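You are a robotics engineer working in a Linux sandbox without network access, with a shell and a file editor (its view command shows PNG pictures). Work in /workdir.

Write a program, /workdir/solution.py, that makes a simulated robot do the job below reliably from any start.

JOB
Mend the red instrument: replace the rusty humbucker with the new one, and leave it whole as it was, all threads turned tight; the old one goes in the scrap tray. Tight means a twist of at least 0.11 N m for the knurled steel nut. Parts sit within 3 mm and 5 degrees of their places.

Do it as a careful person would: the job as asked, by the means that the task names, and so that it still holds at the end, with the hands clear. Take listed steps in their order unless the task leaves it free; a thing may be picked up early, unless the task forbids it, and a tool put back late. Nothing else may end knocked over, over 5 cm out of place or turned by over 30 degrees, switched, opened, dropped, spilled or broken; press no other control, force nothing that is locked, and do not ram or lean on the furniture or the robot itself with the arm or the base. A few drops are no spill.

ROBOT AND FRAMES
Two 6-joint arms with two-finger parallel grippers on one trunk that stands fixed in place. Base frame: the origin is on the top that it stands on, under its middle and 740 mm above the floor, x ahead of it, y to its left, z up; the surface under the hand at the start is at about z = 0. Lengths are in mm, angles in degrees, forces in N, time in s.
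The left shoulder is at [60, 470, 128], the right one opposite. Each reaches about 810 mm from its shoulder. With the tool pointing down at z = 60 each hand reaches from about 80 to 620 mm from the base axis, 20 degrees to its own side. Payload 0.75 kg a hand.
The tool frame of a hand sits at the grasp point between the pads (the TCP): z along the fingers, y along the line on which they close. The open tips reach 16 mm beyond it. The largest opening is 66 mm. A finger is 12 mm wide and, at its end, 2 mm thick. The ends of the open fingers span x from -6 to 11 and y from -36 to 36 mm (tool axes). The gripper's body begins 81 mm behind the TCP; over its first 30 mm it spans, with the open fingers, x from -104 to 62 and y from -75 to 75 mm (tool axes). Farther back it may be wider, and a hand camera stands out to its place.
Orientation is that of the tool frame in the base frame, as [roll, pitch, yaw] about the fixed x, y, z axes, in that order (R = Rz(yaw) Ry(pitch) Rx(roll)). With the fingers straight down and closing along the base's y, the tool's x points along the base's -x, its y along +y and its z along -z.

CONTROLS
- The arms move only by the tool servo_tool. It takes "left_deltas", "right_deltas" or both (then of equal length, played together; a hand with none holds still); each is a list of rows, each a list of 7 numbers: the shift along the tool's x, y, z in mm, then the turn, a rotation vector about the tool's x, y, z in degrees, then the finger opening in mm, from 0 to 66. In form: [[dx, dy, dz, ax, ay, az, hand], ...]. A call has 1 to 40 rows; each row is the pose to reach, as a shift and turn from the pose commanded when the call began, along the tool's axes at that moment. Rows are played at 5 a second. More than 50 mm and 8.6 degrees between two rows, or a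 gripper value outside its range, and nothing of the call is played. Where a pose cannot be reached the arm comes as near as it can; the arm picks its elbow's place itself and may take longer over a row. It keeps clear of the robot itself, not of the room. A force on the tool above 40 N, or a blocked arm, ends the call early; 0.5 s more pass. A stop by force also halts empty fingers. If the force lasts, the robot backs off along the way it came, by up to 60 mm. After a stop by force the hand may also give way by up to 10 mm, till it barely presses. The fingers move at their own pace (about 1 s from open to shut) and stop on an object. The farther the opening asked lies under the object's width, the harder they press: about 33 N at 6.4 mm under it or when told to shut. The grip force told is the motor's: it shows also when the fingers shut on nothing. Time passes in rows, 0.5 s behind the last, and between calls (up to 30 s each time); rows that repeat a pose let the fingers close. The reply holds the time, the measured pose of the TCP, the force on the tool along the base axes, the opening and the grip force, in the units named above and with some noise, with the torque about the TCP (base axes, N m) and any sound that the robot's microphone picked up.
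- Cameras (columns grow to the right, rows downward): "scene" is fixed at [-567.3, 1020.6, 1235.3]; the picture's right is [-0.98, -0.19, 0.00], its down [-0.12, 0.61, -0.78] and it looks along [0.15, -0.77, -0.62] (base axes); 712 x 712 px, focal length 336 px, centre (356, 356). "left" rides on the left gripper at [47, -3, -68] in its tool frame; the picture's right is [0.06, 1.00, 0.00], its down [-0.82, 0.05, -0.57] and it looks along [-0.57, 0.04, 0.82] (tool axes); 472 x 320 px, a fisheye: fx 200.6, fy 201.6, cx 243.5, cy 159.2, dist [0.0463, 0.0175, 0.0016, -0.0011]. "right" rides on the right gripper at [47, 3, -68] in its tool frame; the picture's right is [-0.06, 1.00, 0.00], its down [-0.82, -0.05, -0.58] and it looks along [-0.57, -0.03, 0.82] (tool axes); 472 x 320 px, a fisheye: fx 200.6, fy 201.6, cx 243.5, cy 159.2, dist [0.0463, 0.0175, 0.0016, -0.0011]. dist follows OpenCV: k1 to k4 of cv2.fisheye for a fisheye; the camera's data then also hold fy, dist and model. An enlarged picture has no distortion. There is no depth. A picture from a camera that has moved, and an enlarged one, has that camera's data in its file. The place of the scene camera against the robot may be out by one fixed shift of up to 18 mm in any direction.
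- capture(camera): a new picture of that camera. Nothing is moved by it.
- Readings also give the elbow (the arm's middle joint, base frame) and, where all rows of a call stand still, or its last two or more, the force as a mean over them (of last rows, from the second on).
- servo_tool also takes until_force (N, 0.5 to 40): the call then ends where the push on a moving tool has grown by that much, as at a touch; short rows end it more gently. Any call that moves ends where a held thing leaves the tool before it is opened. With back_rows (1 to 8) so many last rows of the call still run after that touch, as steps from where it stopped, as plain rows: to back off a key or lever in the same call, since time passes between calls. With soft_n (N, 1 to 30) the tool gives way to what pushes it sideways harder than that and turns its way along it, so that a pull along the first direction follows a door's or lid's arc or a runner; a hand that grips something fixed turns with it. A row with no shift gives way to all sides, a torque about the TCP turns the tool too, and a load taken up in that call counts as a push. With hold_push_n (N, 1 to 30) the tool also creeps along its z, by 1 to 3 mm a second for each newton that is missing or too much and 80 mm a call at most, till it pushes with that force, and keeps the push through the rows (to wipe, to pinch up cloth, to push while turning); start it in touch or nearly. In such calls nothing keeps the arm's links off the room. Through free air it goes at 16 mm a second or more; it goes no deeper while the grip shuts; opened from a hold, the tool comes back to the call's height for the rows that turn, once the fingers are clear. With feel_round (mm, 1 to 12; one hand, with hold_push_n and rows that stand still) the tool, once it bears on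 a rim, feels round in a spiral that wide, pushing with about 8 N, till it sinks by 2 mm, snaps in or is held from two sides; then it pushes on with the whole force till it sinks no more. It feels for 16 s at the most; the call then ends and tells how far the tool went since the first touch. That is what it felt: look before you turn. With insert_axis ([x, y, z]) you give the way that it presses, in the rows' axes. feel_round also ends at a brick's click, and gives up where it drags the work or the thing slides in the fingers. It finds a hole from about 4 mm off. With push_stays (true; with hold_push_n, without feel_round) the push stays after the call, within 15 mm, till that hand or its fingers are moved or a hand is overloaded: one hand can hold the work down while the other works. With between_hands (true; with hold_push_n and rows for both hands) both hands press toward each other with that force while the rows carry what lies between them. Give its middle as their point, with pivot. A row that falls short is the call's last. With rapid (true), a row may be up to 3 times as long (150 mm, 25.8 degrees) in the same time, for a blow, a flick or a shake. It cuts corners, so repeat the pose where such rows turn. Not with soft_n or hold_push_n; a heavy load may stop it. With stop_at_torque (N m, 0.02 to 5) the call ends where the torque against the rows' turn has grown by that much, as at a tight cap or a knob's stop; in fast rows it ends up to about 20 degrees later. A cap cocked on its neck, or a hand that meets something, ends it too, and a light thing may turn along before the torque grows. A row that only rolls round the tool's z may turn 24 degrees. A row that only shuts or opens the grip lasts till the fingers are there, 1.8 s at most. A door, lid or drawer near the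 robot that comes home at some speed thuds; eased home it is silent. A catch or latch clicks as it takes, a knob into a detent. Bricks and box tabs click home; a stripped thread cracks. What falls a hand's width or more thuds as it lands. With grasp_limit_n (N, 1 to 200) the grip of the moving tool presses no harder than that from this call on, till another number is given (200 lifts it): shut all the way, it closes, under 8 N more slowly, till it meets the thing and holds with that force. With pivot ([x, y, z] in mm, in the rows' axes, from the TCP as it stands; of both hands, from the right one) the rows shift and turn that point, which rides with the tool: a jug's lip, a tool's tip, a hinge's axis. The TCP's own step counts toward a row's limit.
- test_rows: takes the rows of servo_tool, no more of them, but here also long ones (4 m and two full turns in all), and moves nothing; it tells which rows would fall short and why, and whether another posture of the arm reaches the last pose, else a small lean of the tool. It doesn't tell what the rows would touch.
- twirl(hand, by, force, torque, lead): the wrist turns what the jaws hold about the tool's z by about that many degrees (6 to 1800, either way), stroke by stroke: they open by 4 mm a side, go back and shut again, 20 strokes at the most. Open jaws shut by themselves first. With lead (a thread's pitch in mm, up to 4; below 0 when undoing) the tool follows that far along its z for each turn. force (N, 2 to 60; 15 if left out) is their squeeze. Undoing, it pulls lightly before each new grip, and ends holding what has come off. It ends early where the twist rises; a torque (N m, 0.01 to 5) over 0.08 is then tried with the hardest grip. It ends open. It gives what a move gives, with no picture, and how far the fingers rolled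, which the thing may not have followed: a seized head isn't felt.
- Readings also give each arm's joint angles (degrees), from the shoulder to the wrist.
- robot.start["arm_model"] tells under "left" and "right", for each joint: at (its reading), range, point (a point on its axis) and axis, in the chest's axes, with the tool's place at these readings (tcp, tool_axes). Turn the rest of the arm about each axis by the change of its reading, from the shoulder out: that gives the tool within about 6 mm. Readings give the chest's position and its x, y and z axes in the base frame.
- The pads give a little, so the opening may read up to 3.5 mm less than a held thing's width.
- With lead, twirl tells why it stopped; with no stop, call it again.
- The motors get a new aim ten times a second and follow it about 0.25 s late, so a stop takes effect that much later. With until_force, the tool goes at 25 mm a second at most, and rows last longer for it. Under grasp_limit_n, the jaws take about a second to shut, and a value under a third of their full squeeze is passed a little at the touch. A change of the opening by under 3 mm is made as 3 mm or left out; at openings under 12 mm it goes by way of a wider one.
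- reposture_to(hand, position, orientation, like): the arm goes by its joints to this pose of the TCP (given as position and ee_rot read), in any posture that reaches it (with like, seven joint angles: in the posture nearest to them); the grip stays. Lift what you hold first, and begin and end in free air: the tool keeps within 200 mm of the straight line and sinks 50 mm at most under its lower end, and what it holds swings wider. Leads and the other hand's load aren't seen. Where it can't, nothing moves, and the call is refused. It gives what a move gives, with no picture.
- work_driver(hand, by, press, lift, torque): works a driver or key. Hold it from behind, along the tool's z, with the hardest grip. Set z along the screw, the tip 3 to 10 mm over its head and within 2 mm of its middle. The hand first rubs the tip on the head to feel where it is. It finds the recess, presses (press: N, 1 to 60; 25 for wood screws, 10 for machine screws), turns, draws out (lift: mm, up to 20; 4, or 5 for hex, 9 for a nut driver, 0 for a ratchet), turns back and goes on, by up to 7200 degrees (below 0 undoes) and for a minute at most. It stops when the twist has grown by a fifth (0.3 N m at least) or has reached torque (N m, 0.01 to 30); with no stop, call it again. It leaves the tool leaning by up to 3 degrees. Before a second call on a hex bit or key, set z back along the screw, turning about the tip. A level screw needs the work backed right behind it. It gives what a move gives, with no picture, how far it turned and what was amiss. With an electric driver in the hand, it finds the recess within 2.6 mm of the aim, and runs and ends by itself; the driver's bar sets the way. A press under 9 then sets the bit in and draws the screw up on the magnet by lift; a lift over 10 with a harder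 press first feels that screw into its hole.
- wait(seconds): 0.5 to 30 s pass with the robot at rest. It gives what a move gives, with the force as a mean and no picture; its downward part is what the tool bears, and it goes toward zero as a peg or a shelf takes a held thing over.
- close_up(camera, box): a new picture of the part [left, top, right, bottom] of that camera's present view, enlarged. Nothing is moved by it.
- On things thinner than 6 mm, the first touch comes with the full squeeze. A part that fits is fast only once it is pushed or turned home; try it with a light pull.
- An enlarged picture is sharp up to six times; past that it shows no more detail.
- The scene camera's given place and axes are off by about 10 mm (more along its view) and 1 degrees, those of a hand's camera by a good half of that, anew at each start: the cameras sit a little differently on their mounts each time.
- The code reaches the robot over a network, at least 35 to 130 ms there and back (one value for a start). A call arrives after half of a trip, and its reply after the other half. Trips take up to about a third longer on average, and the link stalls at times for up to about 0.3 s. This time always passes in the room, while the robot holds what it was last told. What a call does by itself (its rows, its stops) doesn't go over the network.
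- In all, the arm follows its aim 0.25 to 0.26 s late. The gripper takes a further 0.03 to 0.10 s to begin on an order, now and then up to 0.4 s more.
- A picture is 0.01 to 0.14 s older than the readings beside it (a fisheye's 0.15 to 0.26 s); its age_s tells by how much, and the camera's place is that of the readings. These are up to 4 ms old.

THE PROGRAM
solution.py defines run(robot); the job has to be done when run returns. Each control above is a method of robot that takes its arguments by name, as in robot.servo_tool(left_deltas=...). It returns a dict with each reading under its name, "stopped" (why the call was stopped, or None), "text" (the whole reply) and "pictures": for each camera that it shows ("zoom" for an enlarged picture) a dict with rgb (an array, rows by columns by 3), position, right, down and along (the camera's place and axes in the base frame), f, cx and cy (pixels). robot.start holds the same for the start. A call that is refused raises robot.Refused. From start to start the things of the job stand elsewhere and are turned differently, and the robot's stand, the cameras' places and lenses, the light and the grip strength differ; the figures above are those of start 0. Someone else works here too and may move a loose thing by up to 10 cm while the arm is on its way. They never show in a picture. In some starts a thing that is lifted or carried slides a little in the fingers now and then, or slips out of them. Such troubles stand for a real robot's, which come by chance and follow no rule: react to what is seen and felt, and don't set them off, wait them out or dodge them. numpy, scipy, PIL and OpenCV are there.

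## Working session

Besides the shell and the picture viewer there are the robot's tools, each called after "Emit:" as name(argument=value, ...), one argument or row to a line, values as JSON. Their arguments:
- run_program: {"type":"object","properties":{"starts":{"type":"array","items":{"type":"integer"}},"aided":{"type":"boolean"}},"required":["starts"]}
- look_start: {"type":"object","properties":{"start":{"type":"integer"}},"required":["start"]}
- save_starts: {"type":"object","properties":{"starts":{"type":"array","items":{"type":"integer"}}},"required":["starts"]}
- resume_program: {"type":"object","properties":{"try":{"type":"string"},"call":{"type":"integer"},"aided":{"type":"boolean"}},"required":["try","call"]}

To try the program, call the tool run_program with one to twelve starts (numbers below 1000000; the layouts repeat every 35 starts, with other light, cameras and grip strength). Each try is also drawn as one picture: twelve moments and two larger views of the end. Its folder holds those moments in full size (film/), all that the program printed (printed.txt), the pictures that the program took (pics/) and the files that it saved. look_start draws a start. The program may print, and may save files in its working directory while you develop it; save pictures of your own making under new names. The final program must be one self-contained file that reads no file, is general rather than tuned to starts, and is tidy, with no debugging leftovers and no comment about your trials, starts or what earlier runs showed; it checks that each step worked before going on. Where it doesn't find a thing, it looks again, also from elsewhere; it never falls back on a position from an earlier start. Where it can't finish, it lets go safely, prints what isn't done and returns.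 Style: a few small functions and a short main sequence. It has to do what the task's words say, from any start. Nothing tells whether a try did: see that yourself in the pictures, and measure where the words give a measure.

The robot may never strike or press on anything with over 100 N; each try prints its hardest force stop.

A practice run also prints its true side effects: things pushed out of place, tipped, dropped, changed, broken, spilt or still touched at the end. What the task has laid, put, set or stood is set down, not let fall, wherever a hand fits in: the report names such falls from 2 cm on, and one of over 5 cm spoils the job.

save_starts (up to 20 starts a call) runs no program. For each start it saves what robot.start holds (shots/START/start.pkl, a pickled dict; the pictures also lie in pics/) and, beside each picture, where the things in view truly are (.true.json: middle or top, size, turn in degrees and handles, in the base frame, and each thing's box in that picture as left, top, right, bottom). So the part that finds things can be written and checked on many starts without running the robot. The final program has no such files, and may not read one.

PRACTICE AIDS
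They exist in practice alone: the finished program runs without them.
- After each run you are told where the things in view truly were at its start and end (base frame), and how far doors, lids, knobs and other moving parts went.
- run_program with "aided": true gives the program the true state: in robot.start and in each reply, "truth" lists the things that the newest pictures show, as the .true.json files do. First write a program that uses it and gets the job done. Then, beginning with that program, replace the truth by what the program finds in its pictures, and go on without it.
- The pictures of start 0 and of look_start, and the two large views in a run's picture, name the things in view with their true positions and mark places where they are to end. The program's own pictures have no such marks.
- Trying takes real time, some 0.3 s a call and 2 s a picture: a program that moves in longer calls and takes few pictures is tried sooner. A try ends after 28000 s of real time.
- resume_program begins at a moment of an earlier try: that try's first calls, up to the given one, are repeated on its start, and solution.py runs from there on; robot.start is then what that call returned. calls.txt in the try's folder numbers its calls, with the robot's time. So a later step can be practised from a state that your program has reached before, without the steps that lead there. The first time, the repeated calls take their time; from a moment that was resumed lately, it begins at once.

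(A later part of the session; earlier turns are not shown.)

View /workdir/m.png

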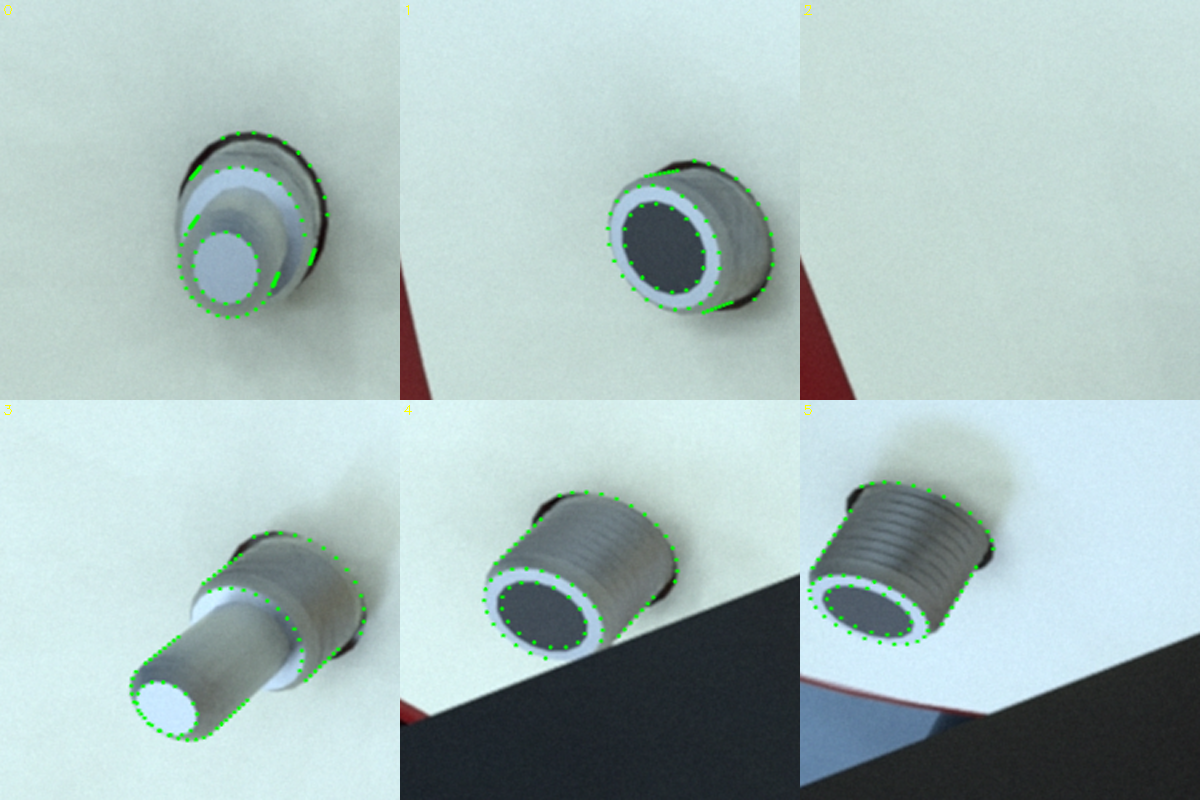

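```bash
cd /workdir && ls && cat dev/a_geo.py
```

```text
__pycache__
b1.py
b2.py
b3.py
b4.py
b5.py
ba1.pkl
ba2.pkl
ba3.pkl
build.sh
dev
f1.pkl
f1.py
f1init.pkl
fitlib.py
geo.py
j1.py
j2.py
j3.py
k1.py
k2.py
k3.py
k4.py
l2.py
lay.py
lm.py
m.png
m2.png
mont.py
o.py
p1.pkl
p1.py
p2.pkl
p2.py
p2m.py
p3.pkl
p3.py
p4.pkl
p4.py
p5.py
p6.py
p7.py
pfit.py
pics
pl.py
pr.sh
r1.pkl
r1.py
res.py
runs
s1.py
sh.py
shots
solution.py
start0
top.py
u1.pkl
u1.py
"""Replace the rusty humbucker of the red guitar body with the new one.

The arms' readings are off by millimetres and degrees, so every fine step is
aimed by fitting known outlines (fingers, plate, body, parts) to hand-camera
pictures. Poses are 4x4 matrices; lengths are mm and angles degrees.
"""
import cv2
import numpy as np
from numpy.linalg import inv, norm
from scipy.ndimage import gaussian_filter1d
from scipy.spatial.transform import Rotation


class Failed(Exception):
    """A step that could not be completed."""


class Lost(Failed):
    """A loose part is not where it was, or has left the fingers."""


# ---------------------------------------------------------------- geometry

def pose(R=np.eye(3), p=(0, 0, 0)):
    M = np.eye(4)
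    M[:3, :3], M[:3, 3] = R, p
    return M


def shift(x=0.0, y=0.0, z=0.0):
    return pose(p=(x, y, z))


def spin(x=0.0, y=0.0, z=0.0):
    return pose(Rotation.from_rotvec((x, y, z), degrees=True).as_matrix())


def rotvec(M):
    return Rotation.from_matrix(M[:3, :3]).as_rotvec(degrees=True)


def apply(M, X):
    return np.asarray(X, float) @ M[:3, :3].T + M[:3, 3]


def unit(v):
    return v / (norm(v, axis=-1, keepdims=True) + 1e-12)


def nudge(x, pivot):
    """The motion that turns by x[3:] about pivot and then shifts by x[:3]."""
    return shift(*(pivot + x[:3])) @ spin(*x[3:]) @ shift(*-pivot)


def offset(A, B):
    """Shift and turn, along the common frame's axes, that lead from pose A to pose B."""
    return np.r_[B[:3, 3] - A[:3, 3], rotvec(B @ inv(A))]


def moved(A, x):
    return nudge(np.asarray(x, float), A[:3, 3]) @ A


def heading(M):
    return np.degrees(np.arctan2(M[1, 1], M[0, 1])) - 90


def wrap(angle, period=360):
    return (angle + period / 2) % period - period / 2


def ramp(v, zero, one):
    return np.clip((v - zero) / (one - zero), 0, 1)


def down(point, yaw=0.0):
    """Tool pose with the fingers straight down; at yaw 0 the camera looks along +x."""
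    return shift(*point) @ spin(z=yaw) @ spin(y=180)


# ---------------------------------------------------------------- fitting outlines to pictures

def camera_pose(pic):
    axes = np.c_[pic["right"], pic["down"], pic["along"]]
    return pose(Rotation.from_matrix(axes).as_matrix(), pic["position"])


def pixels(lens, v):
    """Where points, given in the camera's frame, lie in its picture."""
    if "dist" not in lens:
        return v[..., :2] / np.maximum(v[..., 2:], 1) * lens["f"] + (lens["cx"], lens["cy"])
    angle = np.arctan2(norm(v[..., :2], axis=-1), v[..., 2])[..., None]
    bent = angle * np.polyval([*lens["dist"][::-1], 1], angle ** 2)
    return unit(v[..., :2]) * bent * (lens["f"], lens["fy"]) + (lens["cx"], lens["cy"])


class View:
    """A picture with the pose of its camera and a mask of what the hand hides."""

    def __init__(self, pic, camera):
        self.lens, self.camera = pic, camera
        self.rgb = pic["rgb"].astype(np.float32)
        self.hidden = np.zeros(self.rgb.shape[:2], np.uint8)

    def project(self, X):
        return pixels(self.lens, apply(inv(self.camera), X))

    def hide(self, X, margin=4):
        hull = cv2.convexHull(self.project(X).clip(-9999, 9999).astype(np.int32))
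        cv2.fillConvexPoly(self.hidden, hull, 1)
        cv2.polylines(self.hidden, [hull], True, 1, 2 * margin)

    def shows(self, X):
        uv = self.project(X)
        inside = ((uv > 3) & (uv < np.array(self.hidden.shape[::-1]) - 4)).all(-1)
        inside &= apply(inv(self.camera), X)[..., 2] > 20
        u, v = np.moveaxis(np.where(inside[..., None], uv, 0).astype(int), -1, 0)
        return inside & (self.hidden[v, u] == 0)

    def colours(self, X):
        """Colours at a 2-D array of points; black where they are not shown."""
        rgb = cv2.remap(self.rgb, self.project(X).astype(np.float32), None, cv2.INTER_LINEAR)
        return rgb * self.shows(X)[..., None]


def colour_steps(rgb, uv, normal, reach, tone):
    """Offsets and weights of the four likeliest edges along each normal."""
    step = 0.5 if reach < 10 else 1.0
    s = np.arange(-reach - 4, reach + 4.01, step)
    line = (uv[:, None] + normal[:, None] * s[:, None]).astype(np.float32)
    side = (normal[:, None, ::-1] * (1, -1)).astype(np.float32)
    profile = sum(cv2.remap(rgb, line + k * side, None, cv2.INTER_LINEAR, borderMode=cv2.BORDER_REPLICATE)
                  for k in (-1, 0, 1)) / 3
    slope = norm(gaussian_filter1d(profile, 0.8 / step, axis=1, order=1), axis=2) / step
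    m = int(3 / step)
    a, b, c = slope[:, m - 1:-m - 1], slope[:, m:-m], slope[:, m + 1:1 - m]
    weight = ((b > a) & (b >= c)) * ramp(b, 2, 8) * tone(profile[:, :-2 * m], profile[:, 2 * m:])
    place = s[m:-m] + step * np.clip(0.5 * (a - c) / np.minimum(a - 2 * b + c, -1e-6), -0.5, 0.5)
    best = np.argsort(-weight * (1 + b / 200), 1)[:, :4]
    return np.take_along_axis(place, best, 1), np.take_along_axis(weight, best, 1)


def measure(views, model, M, pivot, reach):
    """Edges near the model's outline, and how they move with the model's pose."""
    found = [(np.zeros((0, 6)), np.zeros((0, 4)), np.zeros((0, 4)))]
    for view in views:
        for X, along, tone in model(apply(inv(M), view.camera[:3, 3]), view):
            X, along = apply(M, X), along @ M[:3, :3].T
            shown = view.shows(X)
            if not shown.any():
                continue
            X, along = X[shown], along[shown]
            v, uv = apply(inv(view.camera), X), view.project(X)
            normal = unit(view.project(X + 0.05 * along) - uv)[:, ::-1] * (-1, 1)
            g = np.c_[normal, -(normal * v[:, :2]).sum(1) / v[:, 2]] * view.lens["f"] / v[:, 2:]
            g = g @ view.camera[:3, :3].T
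            found.append((np.c_[g, np.radians(np.cross(X - pivot, g))],
                          *colour_steps(view.rgb, uv, normal, reach, tone)))
    return [np.concatenate(part) for part in zip(*found)]


def fit(views, model, M, pivot, sigma, reach):
    """Adjust the model's pose M until its outline lies on the pictures' edges.

    model(eye, view) lists edges as (points, directions, tone), with the inside
    on their left; sigma is the doubt about M (shift, turn about pivot) and reach
    the first search range in pixels. Returns the pose and the share of the
    visible outline that was matched.
    """
    pivot, total = np.asarray(pivot, float), np.zeros(6)
    prior = np.diag(1 / np.square(sigma))
    rng = np.random.default_rng(0)
    for reach in [r for r in (80, 50, 25, 12, 5) if r <= reach] + [2]:
        J, place, weight = measure(views, model, nudge(total, pivot) @ M, pivot + total[:3], reach)
        if len(J) < 20:
            return M, 0.0
        spread = inv(prior + J.T @ J / len(J) / (reach / 4) ** 2)
        x = rng.multivariate_normal(np.zeros(6), spread, 40 if reach > 2 else 1)
        x[0] = 0
        for width in np.geomspace(reach / 4, max(reach / 10, 0.4), 10):
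            miss = place - (x @ J.T)[..., None]
            share = weight * np.exp(-0.5 * (miss / width) ** 2)
            support = share.sum(2) + 0.05
            share /= support[..., None] * (3 * width) ** 2
            pull = (share * miss).sum(2) @ J - (total + x) @ prior
            x += np.linalg.solve((J.T * share.sum(2)[:, None]) @ J + prior, pull[..., None])[..., 0]
        best = np.argmax(np.log(support).sum(1) / 9 - 0.5 * ((total + x) ** 2 @ prior).sum(1))
        total += x[best]
    return nudge(total, pivot) @ M, ((abs(miss[best]) < 1.2) & (weight > 0.2)).any(1).mean()


def polyline(P, spacing, closed=True, trim=0.0):
    """Sample points and directions along a line through the points P."""
    P = np.asarray(P, float)
    X, along = [], []
    for a, b in zip(P, np.roll(P, -1, 0) if closed else P[1:]):
        d, length = unit(b - a), norm(b - a) - 2 * trim
        n = max(round(length / spacing), 1)
        X += [a + d * (trim + length * (k + 0.5) / n) for k in range(n)]
        along += [d] * n
    return np.array(X), np.array(along)


def at_height(P, z):
    return np.c_[P, np.full(len(P), z)]


def circle(centre, radius, n=36):
    a = np.linspace(0, 2 * np.pi, n, endpoint=False)
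    return centre + radius * np.c_[np.cos(a), np.sin(a), 0 * a], np.c_[-np.sin(a), np.cos(a), 0 * a]


def rectangle(x0, x1, y0, y1, z=0.0, spacing=2.0, trim=2.0):
    return polyline(at_height([(x0, y0), (x1, y0), (x1, y1), (x0, y1)], z), spacing, trim=trim)


def prism(rim, low, high, eye):
    """The silhouette of an upright prism as it is seen from above."""
    X, along = rim
    return np.c_[X[:, :2], np.where(np.cross(along, eye - X)[:, 2] < 0, low, high)], along


def arc(centre, radius, eye, side, n=48):
    """The part of a circle on the eye's side (1) or on the far side (-1)."""
    X, along = circle(centre, radius, n)
    keep = side * np.cross(unit(eye - X), along)[:, 2] > 0.05
    return X[keep], along[keep]


def box(x, y, z):
    return np.array([(a, b, c) for a in x for b in y for c in z], float)


# Tones: how well the colours inside and outside of an edge suit it.

def dark_tone(a, b):
    return ramp(a.max(-1), 95, 65) * ramp(b.max(-1) - a.max(-1), 8, 30)


def creamy(c):
    r, g, b = np.moveaxis(c + 1, -1, 0)
    return ramp(g / r, 0.8, 0.88) * ramp(g, 60, 90) * ramp(g / b, 0.9, 0.96)


def reddish(c):
    return ramp(c[..., 0] / (c[..., 1:].max(-1) + 8), 1.25, 1.7)


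def cream_tone(a, b):
    return creamy(a) * (0.3 + 0.7 * ramp(a[..., 1] - b[..., 1], 10, 40))



def on_red_tone(a, b):
    return np.maximum(ramp(reddish(b) - reddish(a), 0.2, 0.6), 0.5 * ramp(b.min(-1) - a.max(-1), 20, 60))


def light_tone(a, b):
    return ramp(a[..., 1] - b[..., 1], 8, 30)


def shade_tone(a, b):
    return light_tone(b, a)


def any_tone(a, b):
    return np.ones(a.shape[:-1])
```

```bash
cd /workdir && cat dev/b_hand.py dev/c_model.py
```

```text
# ---------------------------------------------------------------- the hands

TIP = 16.0                                          # fingertips beyond the TCP
FINGER = np.array([[11.74, 10.53, -4], [7.7, 1.47, 16.6], [7.84, -0.06, 16],
                   [-1.97, -0.12, 15.9], [-9.25, 1.9, -4]])   # as the hand's camera sees it
PLAY = np.array([0.11, 0.78, 0.42, 0.15, 0.22, 0.17])  # how far friction holds each joint back
JOINTS = [0, 1, 3, 4, 5, 6]


def finger_lines(gap):
    line = FINGER + (0, gap / 2, 0)
    return line, (line * (1, -1, 1))[::-1]


def fingers_model(eye, view):
    return [(*polyline(line, 0.8, closed=False, trim=0.6), dark_tone) for line in finger_lines(view.gap)]


class Hand:
    """One arm. Its pose is the reading, corrected by what its camera saw last."""

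    part = held = None                                         # what it holds, and where in the tool frame

    def __init__(self, robot, side):
        self.robot, self.side = robot, side
        start = robot.start
        arm = start["arm_model"][side]
        chest = pose(np.array(start["chest axes"]).T, start["chest position"])
        self.rest = np.array(arm["at"])[JOINTS]
        self.limits = np.array(arm["range"])[JOINTS]
        self.pivots = apply(chest, arm["point"])[JOINTS]
        self.axes = unit(np.array(arm["axis"])[JOINTS]) @ chest[:3, :3].T
        self.tool = chest @ pose(Rotation.from_matrix(np.array(arm["tool_axes"]).T).as_matrix(), arm["tcp"])
        self.note(start)
        self.lens = start["pictures"][side]
        self.mount = inv(self.read) @ camera_pose(self.lens)   # the camera as the robot reports it
        self.eye = self.mount                                  # the camera as it really sits
        self.error = np.zeros(6)                               # true pose minus reading
        self.doubt = 1.0                                       # 0 just after a fix, 1 with none
        self.aim = self.read                                   # the pose commanded last
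        self.sag = np.array([0, -0.3, 0, 0, 0, 0.0])           # how far weight holds each joint back
        self.opening = 66.0

    def note(self, reply):
        get = lambda name: reply[f"{self.side}_{name}"]
        self.reply = reply
        self.read = pose(Rotation.from_euler("xyz", get("ee_rot"), degrees=True).as_matrix(), get("position"))
        self.joints = np.array(get("joint angles"))[JOINTS]
        self.gap = get("finger_gap")

    @property
    def pose(self):
        return moved(self.read, self.error)

    def reading_for(self, goal):
        return pose(spin(*-self.error[3:])[:3, :3] @ goal[:3, :3], goal[:3, 3] - self.error[:3])

    def forward(self, q):
        """Tool pose and Jacobian at the joint angles q."""
        M, axes, pivots = np.eye(4), [], []
        for axis, pivot, angle in zip(self.axes, self.pivots, q - self.rest):
            axes.append(M[:3, :3] @ axis)
            pivots.append(apply(M, pivot))
            M = M @ nudge(np.r_[0, 0, 0, axis * angle], pivot)
        M = M @ self.tool
        return M, np.r_[np.radians(np.cross(axes, M[:3, 3] - pivots)).T, np.transpose(axes)]

    def solve(self, read, q=None):
        """Joint angles that give this reading, or None where it is out of reach."""
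        q = np.array(self.joints if q is None else q, float)
        for _ in range(40):
            M, J = self.forward(q)
            step = np.linalg.lstsq(J, offset(M, read), rcond=1e-6)[0]
            q += step / max(1, abs(step).max() / 12)
            if abs(step).max() < 1e-3:
                q[5] = wrap(q[5])
                return q if ((q > self.limits[:, 0] + 1) & (q < self.limits[:, 1] - 1)).all() else None
        return None

    def play(self, aims, opening=None, **options):
        """Command these poses, one a row."""
        self.opening = self.opening if opening is None else opening
        rows = [[*M[:3, 3], *rotvec(M), self.opening] for M in inv(self.aim) @ np.array(aims)]
        before = self.read
        self.note(self.robot.servo_tool(**{f"{self.side}_deltas": np.array(rows).tolist()}, **options))
        text, line = self.reply["text"], unit(aims[-1][:3, 3] - aims[0][:3, 3])
        self.aim = self.read if "now the measured one" in text else aims[-1]
        if "row's line" in text:
            self.aim = shift(*line * (line @ offset(self.aim, self.read)[:3])) @ self.aim
        way = offset(before, self.read)
        self.doubt = min(1.0, self.doubt + norm(way[:3]) / 300 + norm(way[3:]) / 900)
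        if self.part and self.opening == 0 and self.gap < self.part.width - 2.5:
            lost, self.part = self.part, None
            raise Lost(f"the {lost.name} slipped out of the fingers")
        if "out of reach" in text:
            raise Failed(f"the {self.side} hand cannot get to its goal")

    def limber(self):
        """In free air: pin down the commanded pose, and learn how far each joint sags."""
        get = lambda name: self.reply[f"{self.side}_{name}"]
        self.aim, q, lags = self.read, self.solve(self.read), []
        self.note(self.robot.reposture_to(hand=self.side, position=get("position"), orientation=get("ee_rot"),
                                          like=get("joint angles")))
        for sense in (1, -1, 1, -1):
            self.play([self.forward(q + sense * k * (2 * PLAY + 1) * (1, -1, 1, 1, 1, 1))[0] for k in (0, 0.5, 1, 1)])
            lags.append(self.solve(self.aim) - self.solve(self.read))
        self.sag = np.mean(lags, 0)

    def strain(self):
        """The joint angles, and how far the command pulls at each joint beyond its weight."""
        q, aimed = self.solve(self.read), self.solve(self.aim)
        return (self.joints, 0 * PLAY) if q is None or aimed is None else (q, aimed - q - self.sag)

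    def relaxed(self):
        """A command that holds the arm where it is, with no joint about to slip."""
        q, strain = self.strain()
        return self.forward(q + self.sag + strain.clip(-0.3 * PLAY, 0.3 * PLAY))[0]

    def move(self, goal, opening=None, pace=30.0, free=True, insist=False, **options):
        """One straight move, with each joint's friction allowed for."""
        target = self.reading_for(goal)
        way = offset(self.read, target)
        (q0, strain), q1 = self.strain(), self.solve(target)
        near = self.solve(moved(target, -way * min(1, 8 / (norm(way) + 1e-9))), q1)
        if q1 is None or near is None:
            raise Failed(f"the {self.side} hand cannot reach {goal[:3, 3].round()}")
        if abs(q1[5] - q0[5]) > 120:
            self.roll(q1[5])
            return self.move(goal, opening, pace, free, **options)
        sense = np.sign(q1 - near) * (abs(q1 - near) > PLAY / 4)
        lead = np.where(sense, sense * np.clip(sense * strain * insist, PLAY, 1.6 * PLAY),
                        strain.clip(-0.3 * PLAY, 0.3 * PLAY))
        end = self.forward(q1 + self.sag + lead)[0]
        first = moved(self.read, offset(target, end)) if norm(way[:3]) < 60 else self.aim
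        way = offset(first, end)
        n = int(np.ceil(max(norm(way[:3]) / pace, norm(way[3:]) / 6, 1)))
        aims = [moved(first, way * min(k / n, 1)) for k in range(n + 2)]
        for k in range(0, len(aims), 40):
            self.play(aims[k:k + 40], opening, **options)
            if self.reply["stopped"]:
                return offset(self.pose, goal)
        q = self.strain()[0]
        self.sag += 0.3 * free * (sense * (q - q0) > 2 * PLAY) * np.clip(q1 - q, -PLAY, PLAY)
        return offset(self.pose, goal)

    def reach(self, goal, opening=None, pace=30.0, within=(0.7, 1.5), tries=12):
        """Move, and correct until the fingertips lie within (sideways, height) of the goal."""
        self.move(goal, opening, pace)
        for _ in range(tries):
            miss = offset(self.pose @ shift(z=TIP), goal @ shift(z=TIP))
            if norm(miss[:2]) < within[0] and abs(miss[2]) < within[1]:
                return True
            J = self.forward(self.joints)[1]
            J_tips = J + np.r_[np.radians(np.cross(J[3:].T, TIP * self.pose[:3, 2])).T, 0 * J[3:]]
            across = abs(unit(J[:3, 0]) @ miss[:3])
            used = np.ones(6)
            if norm(miss) < 5:                      # joints move in jerks: leave alone those that are right
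                used[1] = abs(np.linalg.solve(J_tips, miss)[1]) > 0.4
                if across < 0.5 * within[0]:
                    used[[0, 3, 5]] = 0
                elif norm(miss[:2]) ** 2 - across ** 2 < (0.5 * within[0]) ** 2 and abs(miss[2]) < within[1]:
                    used[[1, 2, 4]] = 0
            weights = np.array([1, 1, 1, 0.3, 0.3, 0.3])
            dq = np.linalg.lstsq(J_tips * used * weights[:, None], miss * weights, rcond=1e-6)[0]
            self.move(moved(self.pose, J @ dq), pace=pace, insist=True)
        return False

    def grip(self, opening, **options):
        self.play([self.relaxed()] * 2, opening, **options)
        return self.gap

    def roll(self, to, rise=0.0, pace=23.0, **options):
        """Turn the last joint alone to this angle."""
        by, start = self.joints[5] - to, self.relaxed()
        n = max(int(np.ceil(abs(by) / pace)), 1)
        self.play([start @ shift(z=-rise * k / n) @ spin(z=by * k / n) for k in range(n + 1)], **options)

    def picture(self, low, high):
        """A sharp picture of this part of the camera's view, with the fingers masked."""
        pic = self.robot.close_up(camera=self.side, box=[int(v) for v in (*low, *high)])["pictures"]["zoom"]
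        view = View(pic, self.pose @ self.eye)
        view.gap = self.gap
        for line in finger_lines(self.gap):
            roots = line[[0, -1]] + 2.2 * (line[[0, -1]] - line[[1, -2]])
            view.hide(apply(self.pose, np.r_[line, roots]))
        return view

    def look(self, points, margin=12):
        uv = pixels(self.lens, apply(inv(self.pose @ self.eye), points))
        size = np.array(self.lens["rgb"].shape[1::-1])
        middle = np.clip((uv.min(0) + uv.max(0)) / 2, 50, size - 50)
        half = np.minimum(np.minimum(middle, size - middle), np.clip(np.ptp(uv, axis=0).max() / 2 + margin, 30, 130))
        return self.picture(middle - half, middle + half)

    def look_around(self):
        views = [self.picture((left, 10), (left + 230, 240)) for left in (20, 225)]
        for view in views if self.part else []:
            view.hide(apply(self.pose @ self.held, self.part.hull))
        return views

    def calibrate(self):
        """Find how the camera really sits, from the fingers at two openings."""
        views = []
        for opening in (24.0, 66.0):
            self.grip(opening)
            views.append(self.look(apply(self.pose, np.concatenate(finger_lines(self.gap))), 30))
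            views[-1].camera = self.mount
            views[-1].hidden[:] = 0
        M, share = fit(views, fingers_model, np.eye(4), self.mount[:3, 3], (6, 5, 6, 0.5, 0.5, 0.5), 80)
        self.eye = inv(M) @ self.mount
        return share > 0.6

    def fix(self, model, M):
        """Correct the hand's pose by pictures of a model that is known to stand at M."""
        sigma = np.r_[[1 + 9 * self.doubt] * 3, [0.4 + 4 * self.doubt] * 3]
        seen, share = fit(self.look_around(), model, M, self.pose[:3, 3], sigma, 12 + 60 * self.doubt)
        if share > 0.6:
            self.error = offset(self.read, M @ inv(seen) @ self.pose)
            self.doubt = 0.0
        return share > 0.6

    def see(self, part, M, doubt, tilt=3.0):
        """The pose of a part that lies within about doubt mm of M, or None."""
        hull = apply(M, part.hull)
        size = norm(hull.mean(0) - (self.pose @ self.eye)[:3, 3])
        view = self.look(hull, 8 + 400 * doubt / size)
        sigma = (doubt, doubt, doubt, tilt, tilt, 0.01 if part.round else 1 + doubt)
        seen, share = fit([view], part.model, M, hull.mean(0), sigma, 12 + 3 * doubt * view.lens["f"] / size)
        return seen if share > part.share else None

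    def see_held(self):
        """Find again how the held part sits in the fingers."""
        seen = self.see(self.part, self.pose @ self.held, 2)
        if seen is not None:
            self.held = inv(self.pose) @ seen
        return seen is not None


# ---------------------------------------------------------------- shapes of the instrument and its parts
# The instrument's frame has its origin on the bench under the humbucker, x toward
# the thumb rest and y toward the neck pocket. A loose part's origin is under its middle.

BODY_TOP, PLATE_TOP, BUSH_TOP, SHAFT_TOP = 50.0, 52.0, 61.0, 73.2
PLATE = at_height([
    (94.0, -25.0), (94.9, -21.0), (94.4, -9.2), (91.9, 12.4), (89.5, 24.1), (87.2, 27.5), (80.0, 31.0),
    (66.7, 34.9), (55.1, 37.3), (45.3, 37.9), (-13.9, 38.1), (-37.5, 40.2), (-44.5, 44.1), (-52.8, 60.0),
    (-60.9, 86.4), (-66.9, 101.0), (-71.1, 105.1), (-80.9, 105.5), (-96.4, 102.8), (-107.6, 99.2),
    (-111.8, 95.2), (-117.2, 80.4), (-122.8, 59.4), (-126.3, 44.0), (-127.4, 34.3), (-127.4, 14.5),
    (-126.6, -15.0), (-125.6, -30.8), (-124.0, -36.5), (-119.5, -40.4), (-110.2, -43.7), (-100.4, -45.4),
    (-88.6, -45.8), (15.9, -46.2), (55.4, -45.6), (67.1, -44.5), (78.2, -40.0), (88.9, -31.2)], PLATE_TOP)
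POSTS = np.array([(-89.0, 78.0), (-96.0, 28.0), (-100.0, -20.0)])
CAVITY = rectangle(-43.35, 43.35, -19.6, 19.4, BODY_TOP)
PICKUP_SEAT = shift(z=36)
PICKUP_RIM = rectangle(-34.8, 34.8, -18.8, 18.8, trim=5)
POLES = [circle((10.19 * (k - 2.5), y, 26.64), 2.56, 12) for k in range(6) for y in (-9.19, 9.19)]
POLES = [np.concatenate(part) for part in zip(*POLES)]
PLATE_EDGES = (*polyline(PLATE, 2.0), cream_tone)


def plate_model(eye, view):
    return [PLATE_EDGES]


def body_model(eye, view):
    """Bridge pickup, bridge, neck pocket and jack."""
    return [(*prism(rectangle(-44.1, 44.7, -119.9, -74.1), BODY_TOP, 53.6, eye), on_red_tone),
            (*prism(rectangle(-39.7, 39.4, -177.5, -138.5), BODY_TOP, 53.8, eye), on_red_tone),
            (*polyline(at_height([(-30.1, 100), (-30.1, 46.5), (10, 46.5)], BODY_TOP), 2, False, 2), on_red_tone)]


def posts_model(eye, view):
    return [(*circle((*POSTS[2], BUSH_TOP), 2.95, 16), shade_tone),
            *[(*circle((*post, SHAFT_TOP), 2, 16), any_tone) for post in POSTS[:2]]]


def closed_model(eye, view):
    return plate_model(eye, view) + body_model(eye, view)


def open_model(eye, view):
    return body_model(eye, view) + posts_model(eye, view) + [(*CAVITY, any_tone)]


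def pickup_model(eye, view, tone):
    X, along = prism(PICKUP_RIM, 0, 25.9, eye)
    return [(*POLES, tone), (X[X[:, 2] > 0], along[X[:, 2] > 0], any_tone)]


def new_model(eye, view):
    return pickup_model(eye, view, light_tone)


def rusty_model(eye, view):
    return pickup_model(eye, view, shade_tone)


def nut_model(eye, view):
    return [(*circle((0, 0, 8), 5.0, 36), any_tone), (*circle((0, 0, 8), 8.22, 48), any_tone),
            (*arc((0, 0, 0.34), 8.56, eye, 1), any_tone)]


def knob_model(eye, view):
    return [(*circle((0, 0, 14.5), 10.13, 60), any_tone), (*arc((0, 0, 0), 10.35, eye, 1), any_tone)]


def cylinder(radius, height):
    return np.r_[circle((0, 0, 0), radius, 12)[0], circle((0, 0, height), radius, 12)[0]]


class Part:
    """A kind of loose part: how it looks and how it is held."""

    def __init__(self, name, model, hull, width, grip, round=False, share=0.6):
        self.name, self.model, self.hull, self.round, self.share = name, model, hull, round, share
        self.width, self.grip = width, grip     # the opening on it; the fingertips' height over its underside
        self.top = hull[:, 2].max()


PICKUP_HULL = np.r_[box((-35, 35), (-19, 19), (0, 26.6)), box((-43, 43), (-7, 7), (0, 3))]
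NEW = Part("new humbucker", new_model, PICKUP_HULL, 37.4, 17.5)
RUSTY = Part("rusty humbucker", rusty_model, PICKUP_HULL, 37.4, 17.5)
NUT = Part("nut", nut_model, cylinder(8.8, 8), 16.0, 2.0, round=True)
KNOB = Part("knob", knob_model, cylinder(10.5, 17), 20.0, 4.0, round=True)
```

```bash
cd /workdir && cat dev/z_debug.py build.sh res.py pr.sh sh.py; ls dev
```

```text
# ---------------------------------------------------------------- DEV ONLY
import pickle, base64, types, copy
np.set_printoptions(precision=2, suppress=True, linewidth=200)
LOG, MOVES = [], []
_fit, _move, _look = fit, Hand.move, Hand.picture
def fit(views, model, M, pivot, sigma, reach, **k):
    out = _fit(views, model, M, pivot, sigma, reach, **k)
    d = out[0] @ inv(M); pv = np.asarray(pivot, float)
    print(f'   fit {getattr(model, "__name__", "?")} #{[getattr(v, "id", -1) for v in views]} share {out[1]:.2f} d', apply(d, pv) - pv, rotvec(d))
    for v in views:
        if hasattr(v, 'id') and v.id < len(LOG):
            LOG[v.id]['fits'].append(dict(name=getattr(model, '__name__', '?'), M0=M, M=out[0], share=out[1], camera=v.camera, pivot=pv, sigma=sigma, reach=reach, hidden=np.packbits(v.hidden),
                                          edges=[apply(out[0], e[0]) for e in model(apply(inv(out[0]), v.camera[:3, 3]), v)]))
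    return out
def move(self, goal, *a, **k):
    out = _move(self, goal, *a, **k)
    print(f'  {self.side[0]} move {goal[:3, 3].round(1)} miss {out[:3].round(1)} {out[3:].round(1)} F {self.reply[self.side + "_ft_force"]} gap {self.gap} c{CALLS[0]}', extra(self.reply))
    return out
def look(self, *a, **k):
    v = _look(self, *a, **k); v.id = len(LOG)
    LOG.append(dict(side=self.side, pic=v.lens, camera=v.camera, read=self.read, pose=self.pose, eye=self.eye, gap=self.gap, fits=[], tag=TAG[0], truth=LAST[0].get('truth'), joints=self.joints, call=CALLS[0]))
    return v
_rows = Hand.play
def rows(self, *a, **k):
    import sys
    _rows(self, *a, **k); out = self.reply
    MOVES.append(dict(side=self.side, aim=self.aim, read=self.read, q=self.solve(self.read), qa=self.solve(self.aim), J=self.forward(self.joints)[1], F=out[self.side + '_ft_force'], T=out[self.side + '_wrist_torque'], by=sys._getframe(1).f_code.co_name, tag=TAG[0], text=extra(out)))
    if sys._getframe(1).f_code.co_name != 'move':
        print(f'  {self.side[0]} {sys._getframe(1).f_code.co_name} at {self.pose[:3, 3].round(1)} j6 {self.joints[5]} F {out[self.side + "_ft_force"]} T {out[self.side + "_wrist_torque"]} gap {self.gap} c{CALLS[0]}', extra(out))
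    return out
Hand.move, Hand.picture, Hand.play = move, look, rows
TAG, CALLS, LAST, CHECK = [''], [0], [{}], {}
def tag(t): TAG[0] = t; print('==', t, 'call', CALLS[0])
def extra(reply):
    return ' | '.join(l for l in reply['text'].split('\n') if not l.startswith(("stops so far", 'left_', 'right_', 'chest', 'time_s', 'left joints', 'right joints')))
def truth(name, near=None):
    T = LAST[0].get('truth') or []; T = T['things'] if isinstance(T, dict) else T
    T = [t for t in T if t['name'] == name and 'centre' in t]
    if near is not None: T = sorted(T, key=lambda t: norm(np.array(t['centre'][:2]) - near[:2]))[:1]
    return [(t['centre'], t['yaw'], t['tilt'], t['foot_top_z']) for t in T]
class Spy:
    def __init__(s, robot): s.__dict__['r'] = robot
    def __getattr__(s, n):
        f = getattr(s.r, n)
        if n in ('start', 'Refused'): return f
        def g(**k):
            CALLS[0] += 1
            LAST[0] = f(**k)
            return LAST[0]
        return g
class P(pickle.Pickler):
    def persistent_id(s, o):
        if isinstance(o, Spy): return 'robot'
        if isinstance(o, np.ndarray) and o.ndim == 3 and o.shape[2] == 3 and o.shape[0] > 100: return ('im',) + o.shape
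        if isinstance(o, Part): return ('g', [k for k, v in globals().items() if v is o][0])
        if isinstance(o, type) and globals().get(o.__name__) is o: return ('g', o.__name__)
        if isinstance(o, types.FunctionType) and globals().get(o.__name__) is o: return ('g', o.__name__)
def freeze(o):
    import io; b = io.BytesIO(); P(b).dump(o); return b.getvalue()
def thaw(b, robot):
    import io
    class U(pickle.Unpickler):
        def persistent_load(s, p):
            return robot if p == 'robot' else globals()[p[1]] if p[0] == 'g' else np.zeros(p[1:], np.uint8)
    return U(io.BytesIO(b)).load()
RESUME = None
def run(robot):
    robot = Spy(robot)
    try:
        if RESUME:
            name, CALLS[0], blob = RESUME
            job = thaw(base64.b64decode(blob), robot)
            todo = steps()[[s[0] for s in steps()].index(name):]
        else:
            job, todo = Job(robot), steps()
        for name, step, *args in todo:
            tag(name)
            CHECK[name] = (CALLS[0], freeze(job))
            step(job, *args)
    except Failed as e:
        print('FAILED', TAG[0], e, '||', extra(LAST[0]))
    except Exception:
        import traceback; print('FAILED CRASH', TAG[0], traceback.format_exc())
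    finally:
        for l in LOG:
            l['pic'] = dict(l['pic']); l['pic']['rgb'] = cv2.imencode('.png', l['pic']['rgb'])[1]
        pickle.dump(LOG, open('log.pkl', 'wb'))
        pickle.dump(MOVES, open('moves.pkl', 'wb'))
        pickle.dump(CHECK, open('check.pkl', 'wb'))
        print('. ' * 5 + '\n' * 3000)
#!/bin/bash
cd /workdir; cat dev/a_geo.py dev/b_hand.py dev/c_model.py "$@" > solution.py; python3 -m py_compile solution.py
"""res.py RUN STEP : append resume state to solution.py, print the call number"""
import sys,pickle,base64
C=pickle.load(open(f'/workdir/runs/{sys.argv[1]}/check.pkl','rb'))
if len(sys.argv)<3: print({k:v[0] for k,v in C.items()}); sys.exit()
n,b=C[sys.argv[2]]
open('/workdir/solution.py','a').write(f'\nRESUME = {(sys.argv[2],n,base64.b64encode(b).decode())!r}\n')
print('resume',sys.argv[1],'call',n)
#!/bin/bash
# pr.sh RUN [sed-range] [width]
grep -v '^$' /workdir/runs/$1/printed.txt | grep -v limber | sed -n "${2:-1,\$}p" | cut -c1-${3:-200}
"""show logged views: sh.py RUN id id ... [-c cols] [-H h]"""
import sys,pickle,cv2,numpy as np,argparse
from lm import grid
exec(open('/workdir/dev/a_geo.py').read())
def load(run):
    L=pickle.load(open(f'/workdir/runs/{run}/log.pkl','rb'))
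    for l in L:l['pic']['rgb']=cv2.imdecode(l['pic']['rgb'],1)
    return L
def overlay(l,fits=True):
    im=l['pic']['rgb'].copy()
    for f,col in zip(l['fits'] if fits else [],[(0,255,0),(255,0,255),(0,255,255),(255,128,0)]*5):
        v=View(l['pic'],f['camera'])
        for X in f['edges']:
            for a in v.project(X)[v.shows(X)]: cv2.circle(im,tuple((a*16).round().astype(int)),12,col,-1,cv2.LINE_AA,4)
    return im
if __name__=='__main__':
    p=argparse.ArgumentParser();p.add_argument('run');p.add_argument('ids',nargs='*',type=int);p.add_argument('-c',type=int,default=4);p.add_argument('-H',type=int,default=330);p.add_argument('-n',action='store_true');a=p.parse_args()
    L=load(a.run);ids=a.ids or range(len(L))
    grid([overlay(L[i],not a.n) for i in ids],a.c,a.H,labels=[f'{i} {L[i]["tag"]}' for i in ids])
a_geo.py
b_hand.py
c_model.py
c_model_old.py
t1.py
t2.py
t3.py
t4.py
t5.py
t6.py
t7.py
x0.py
z_debug.py
```

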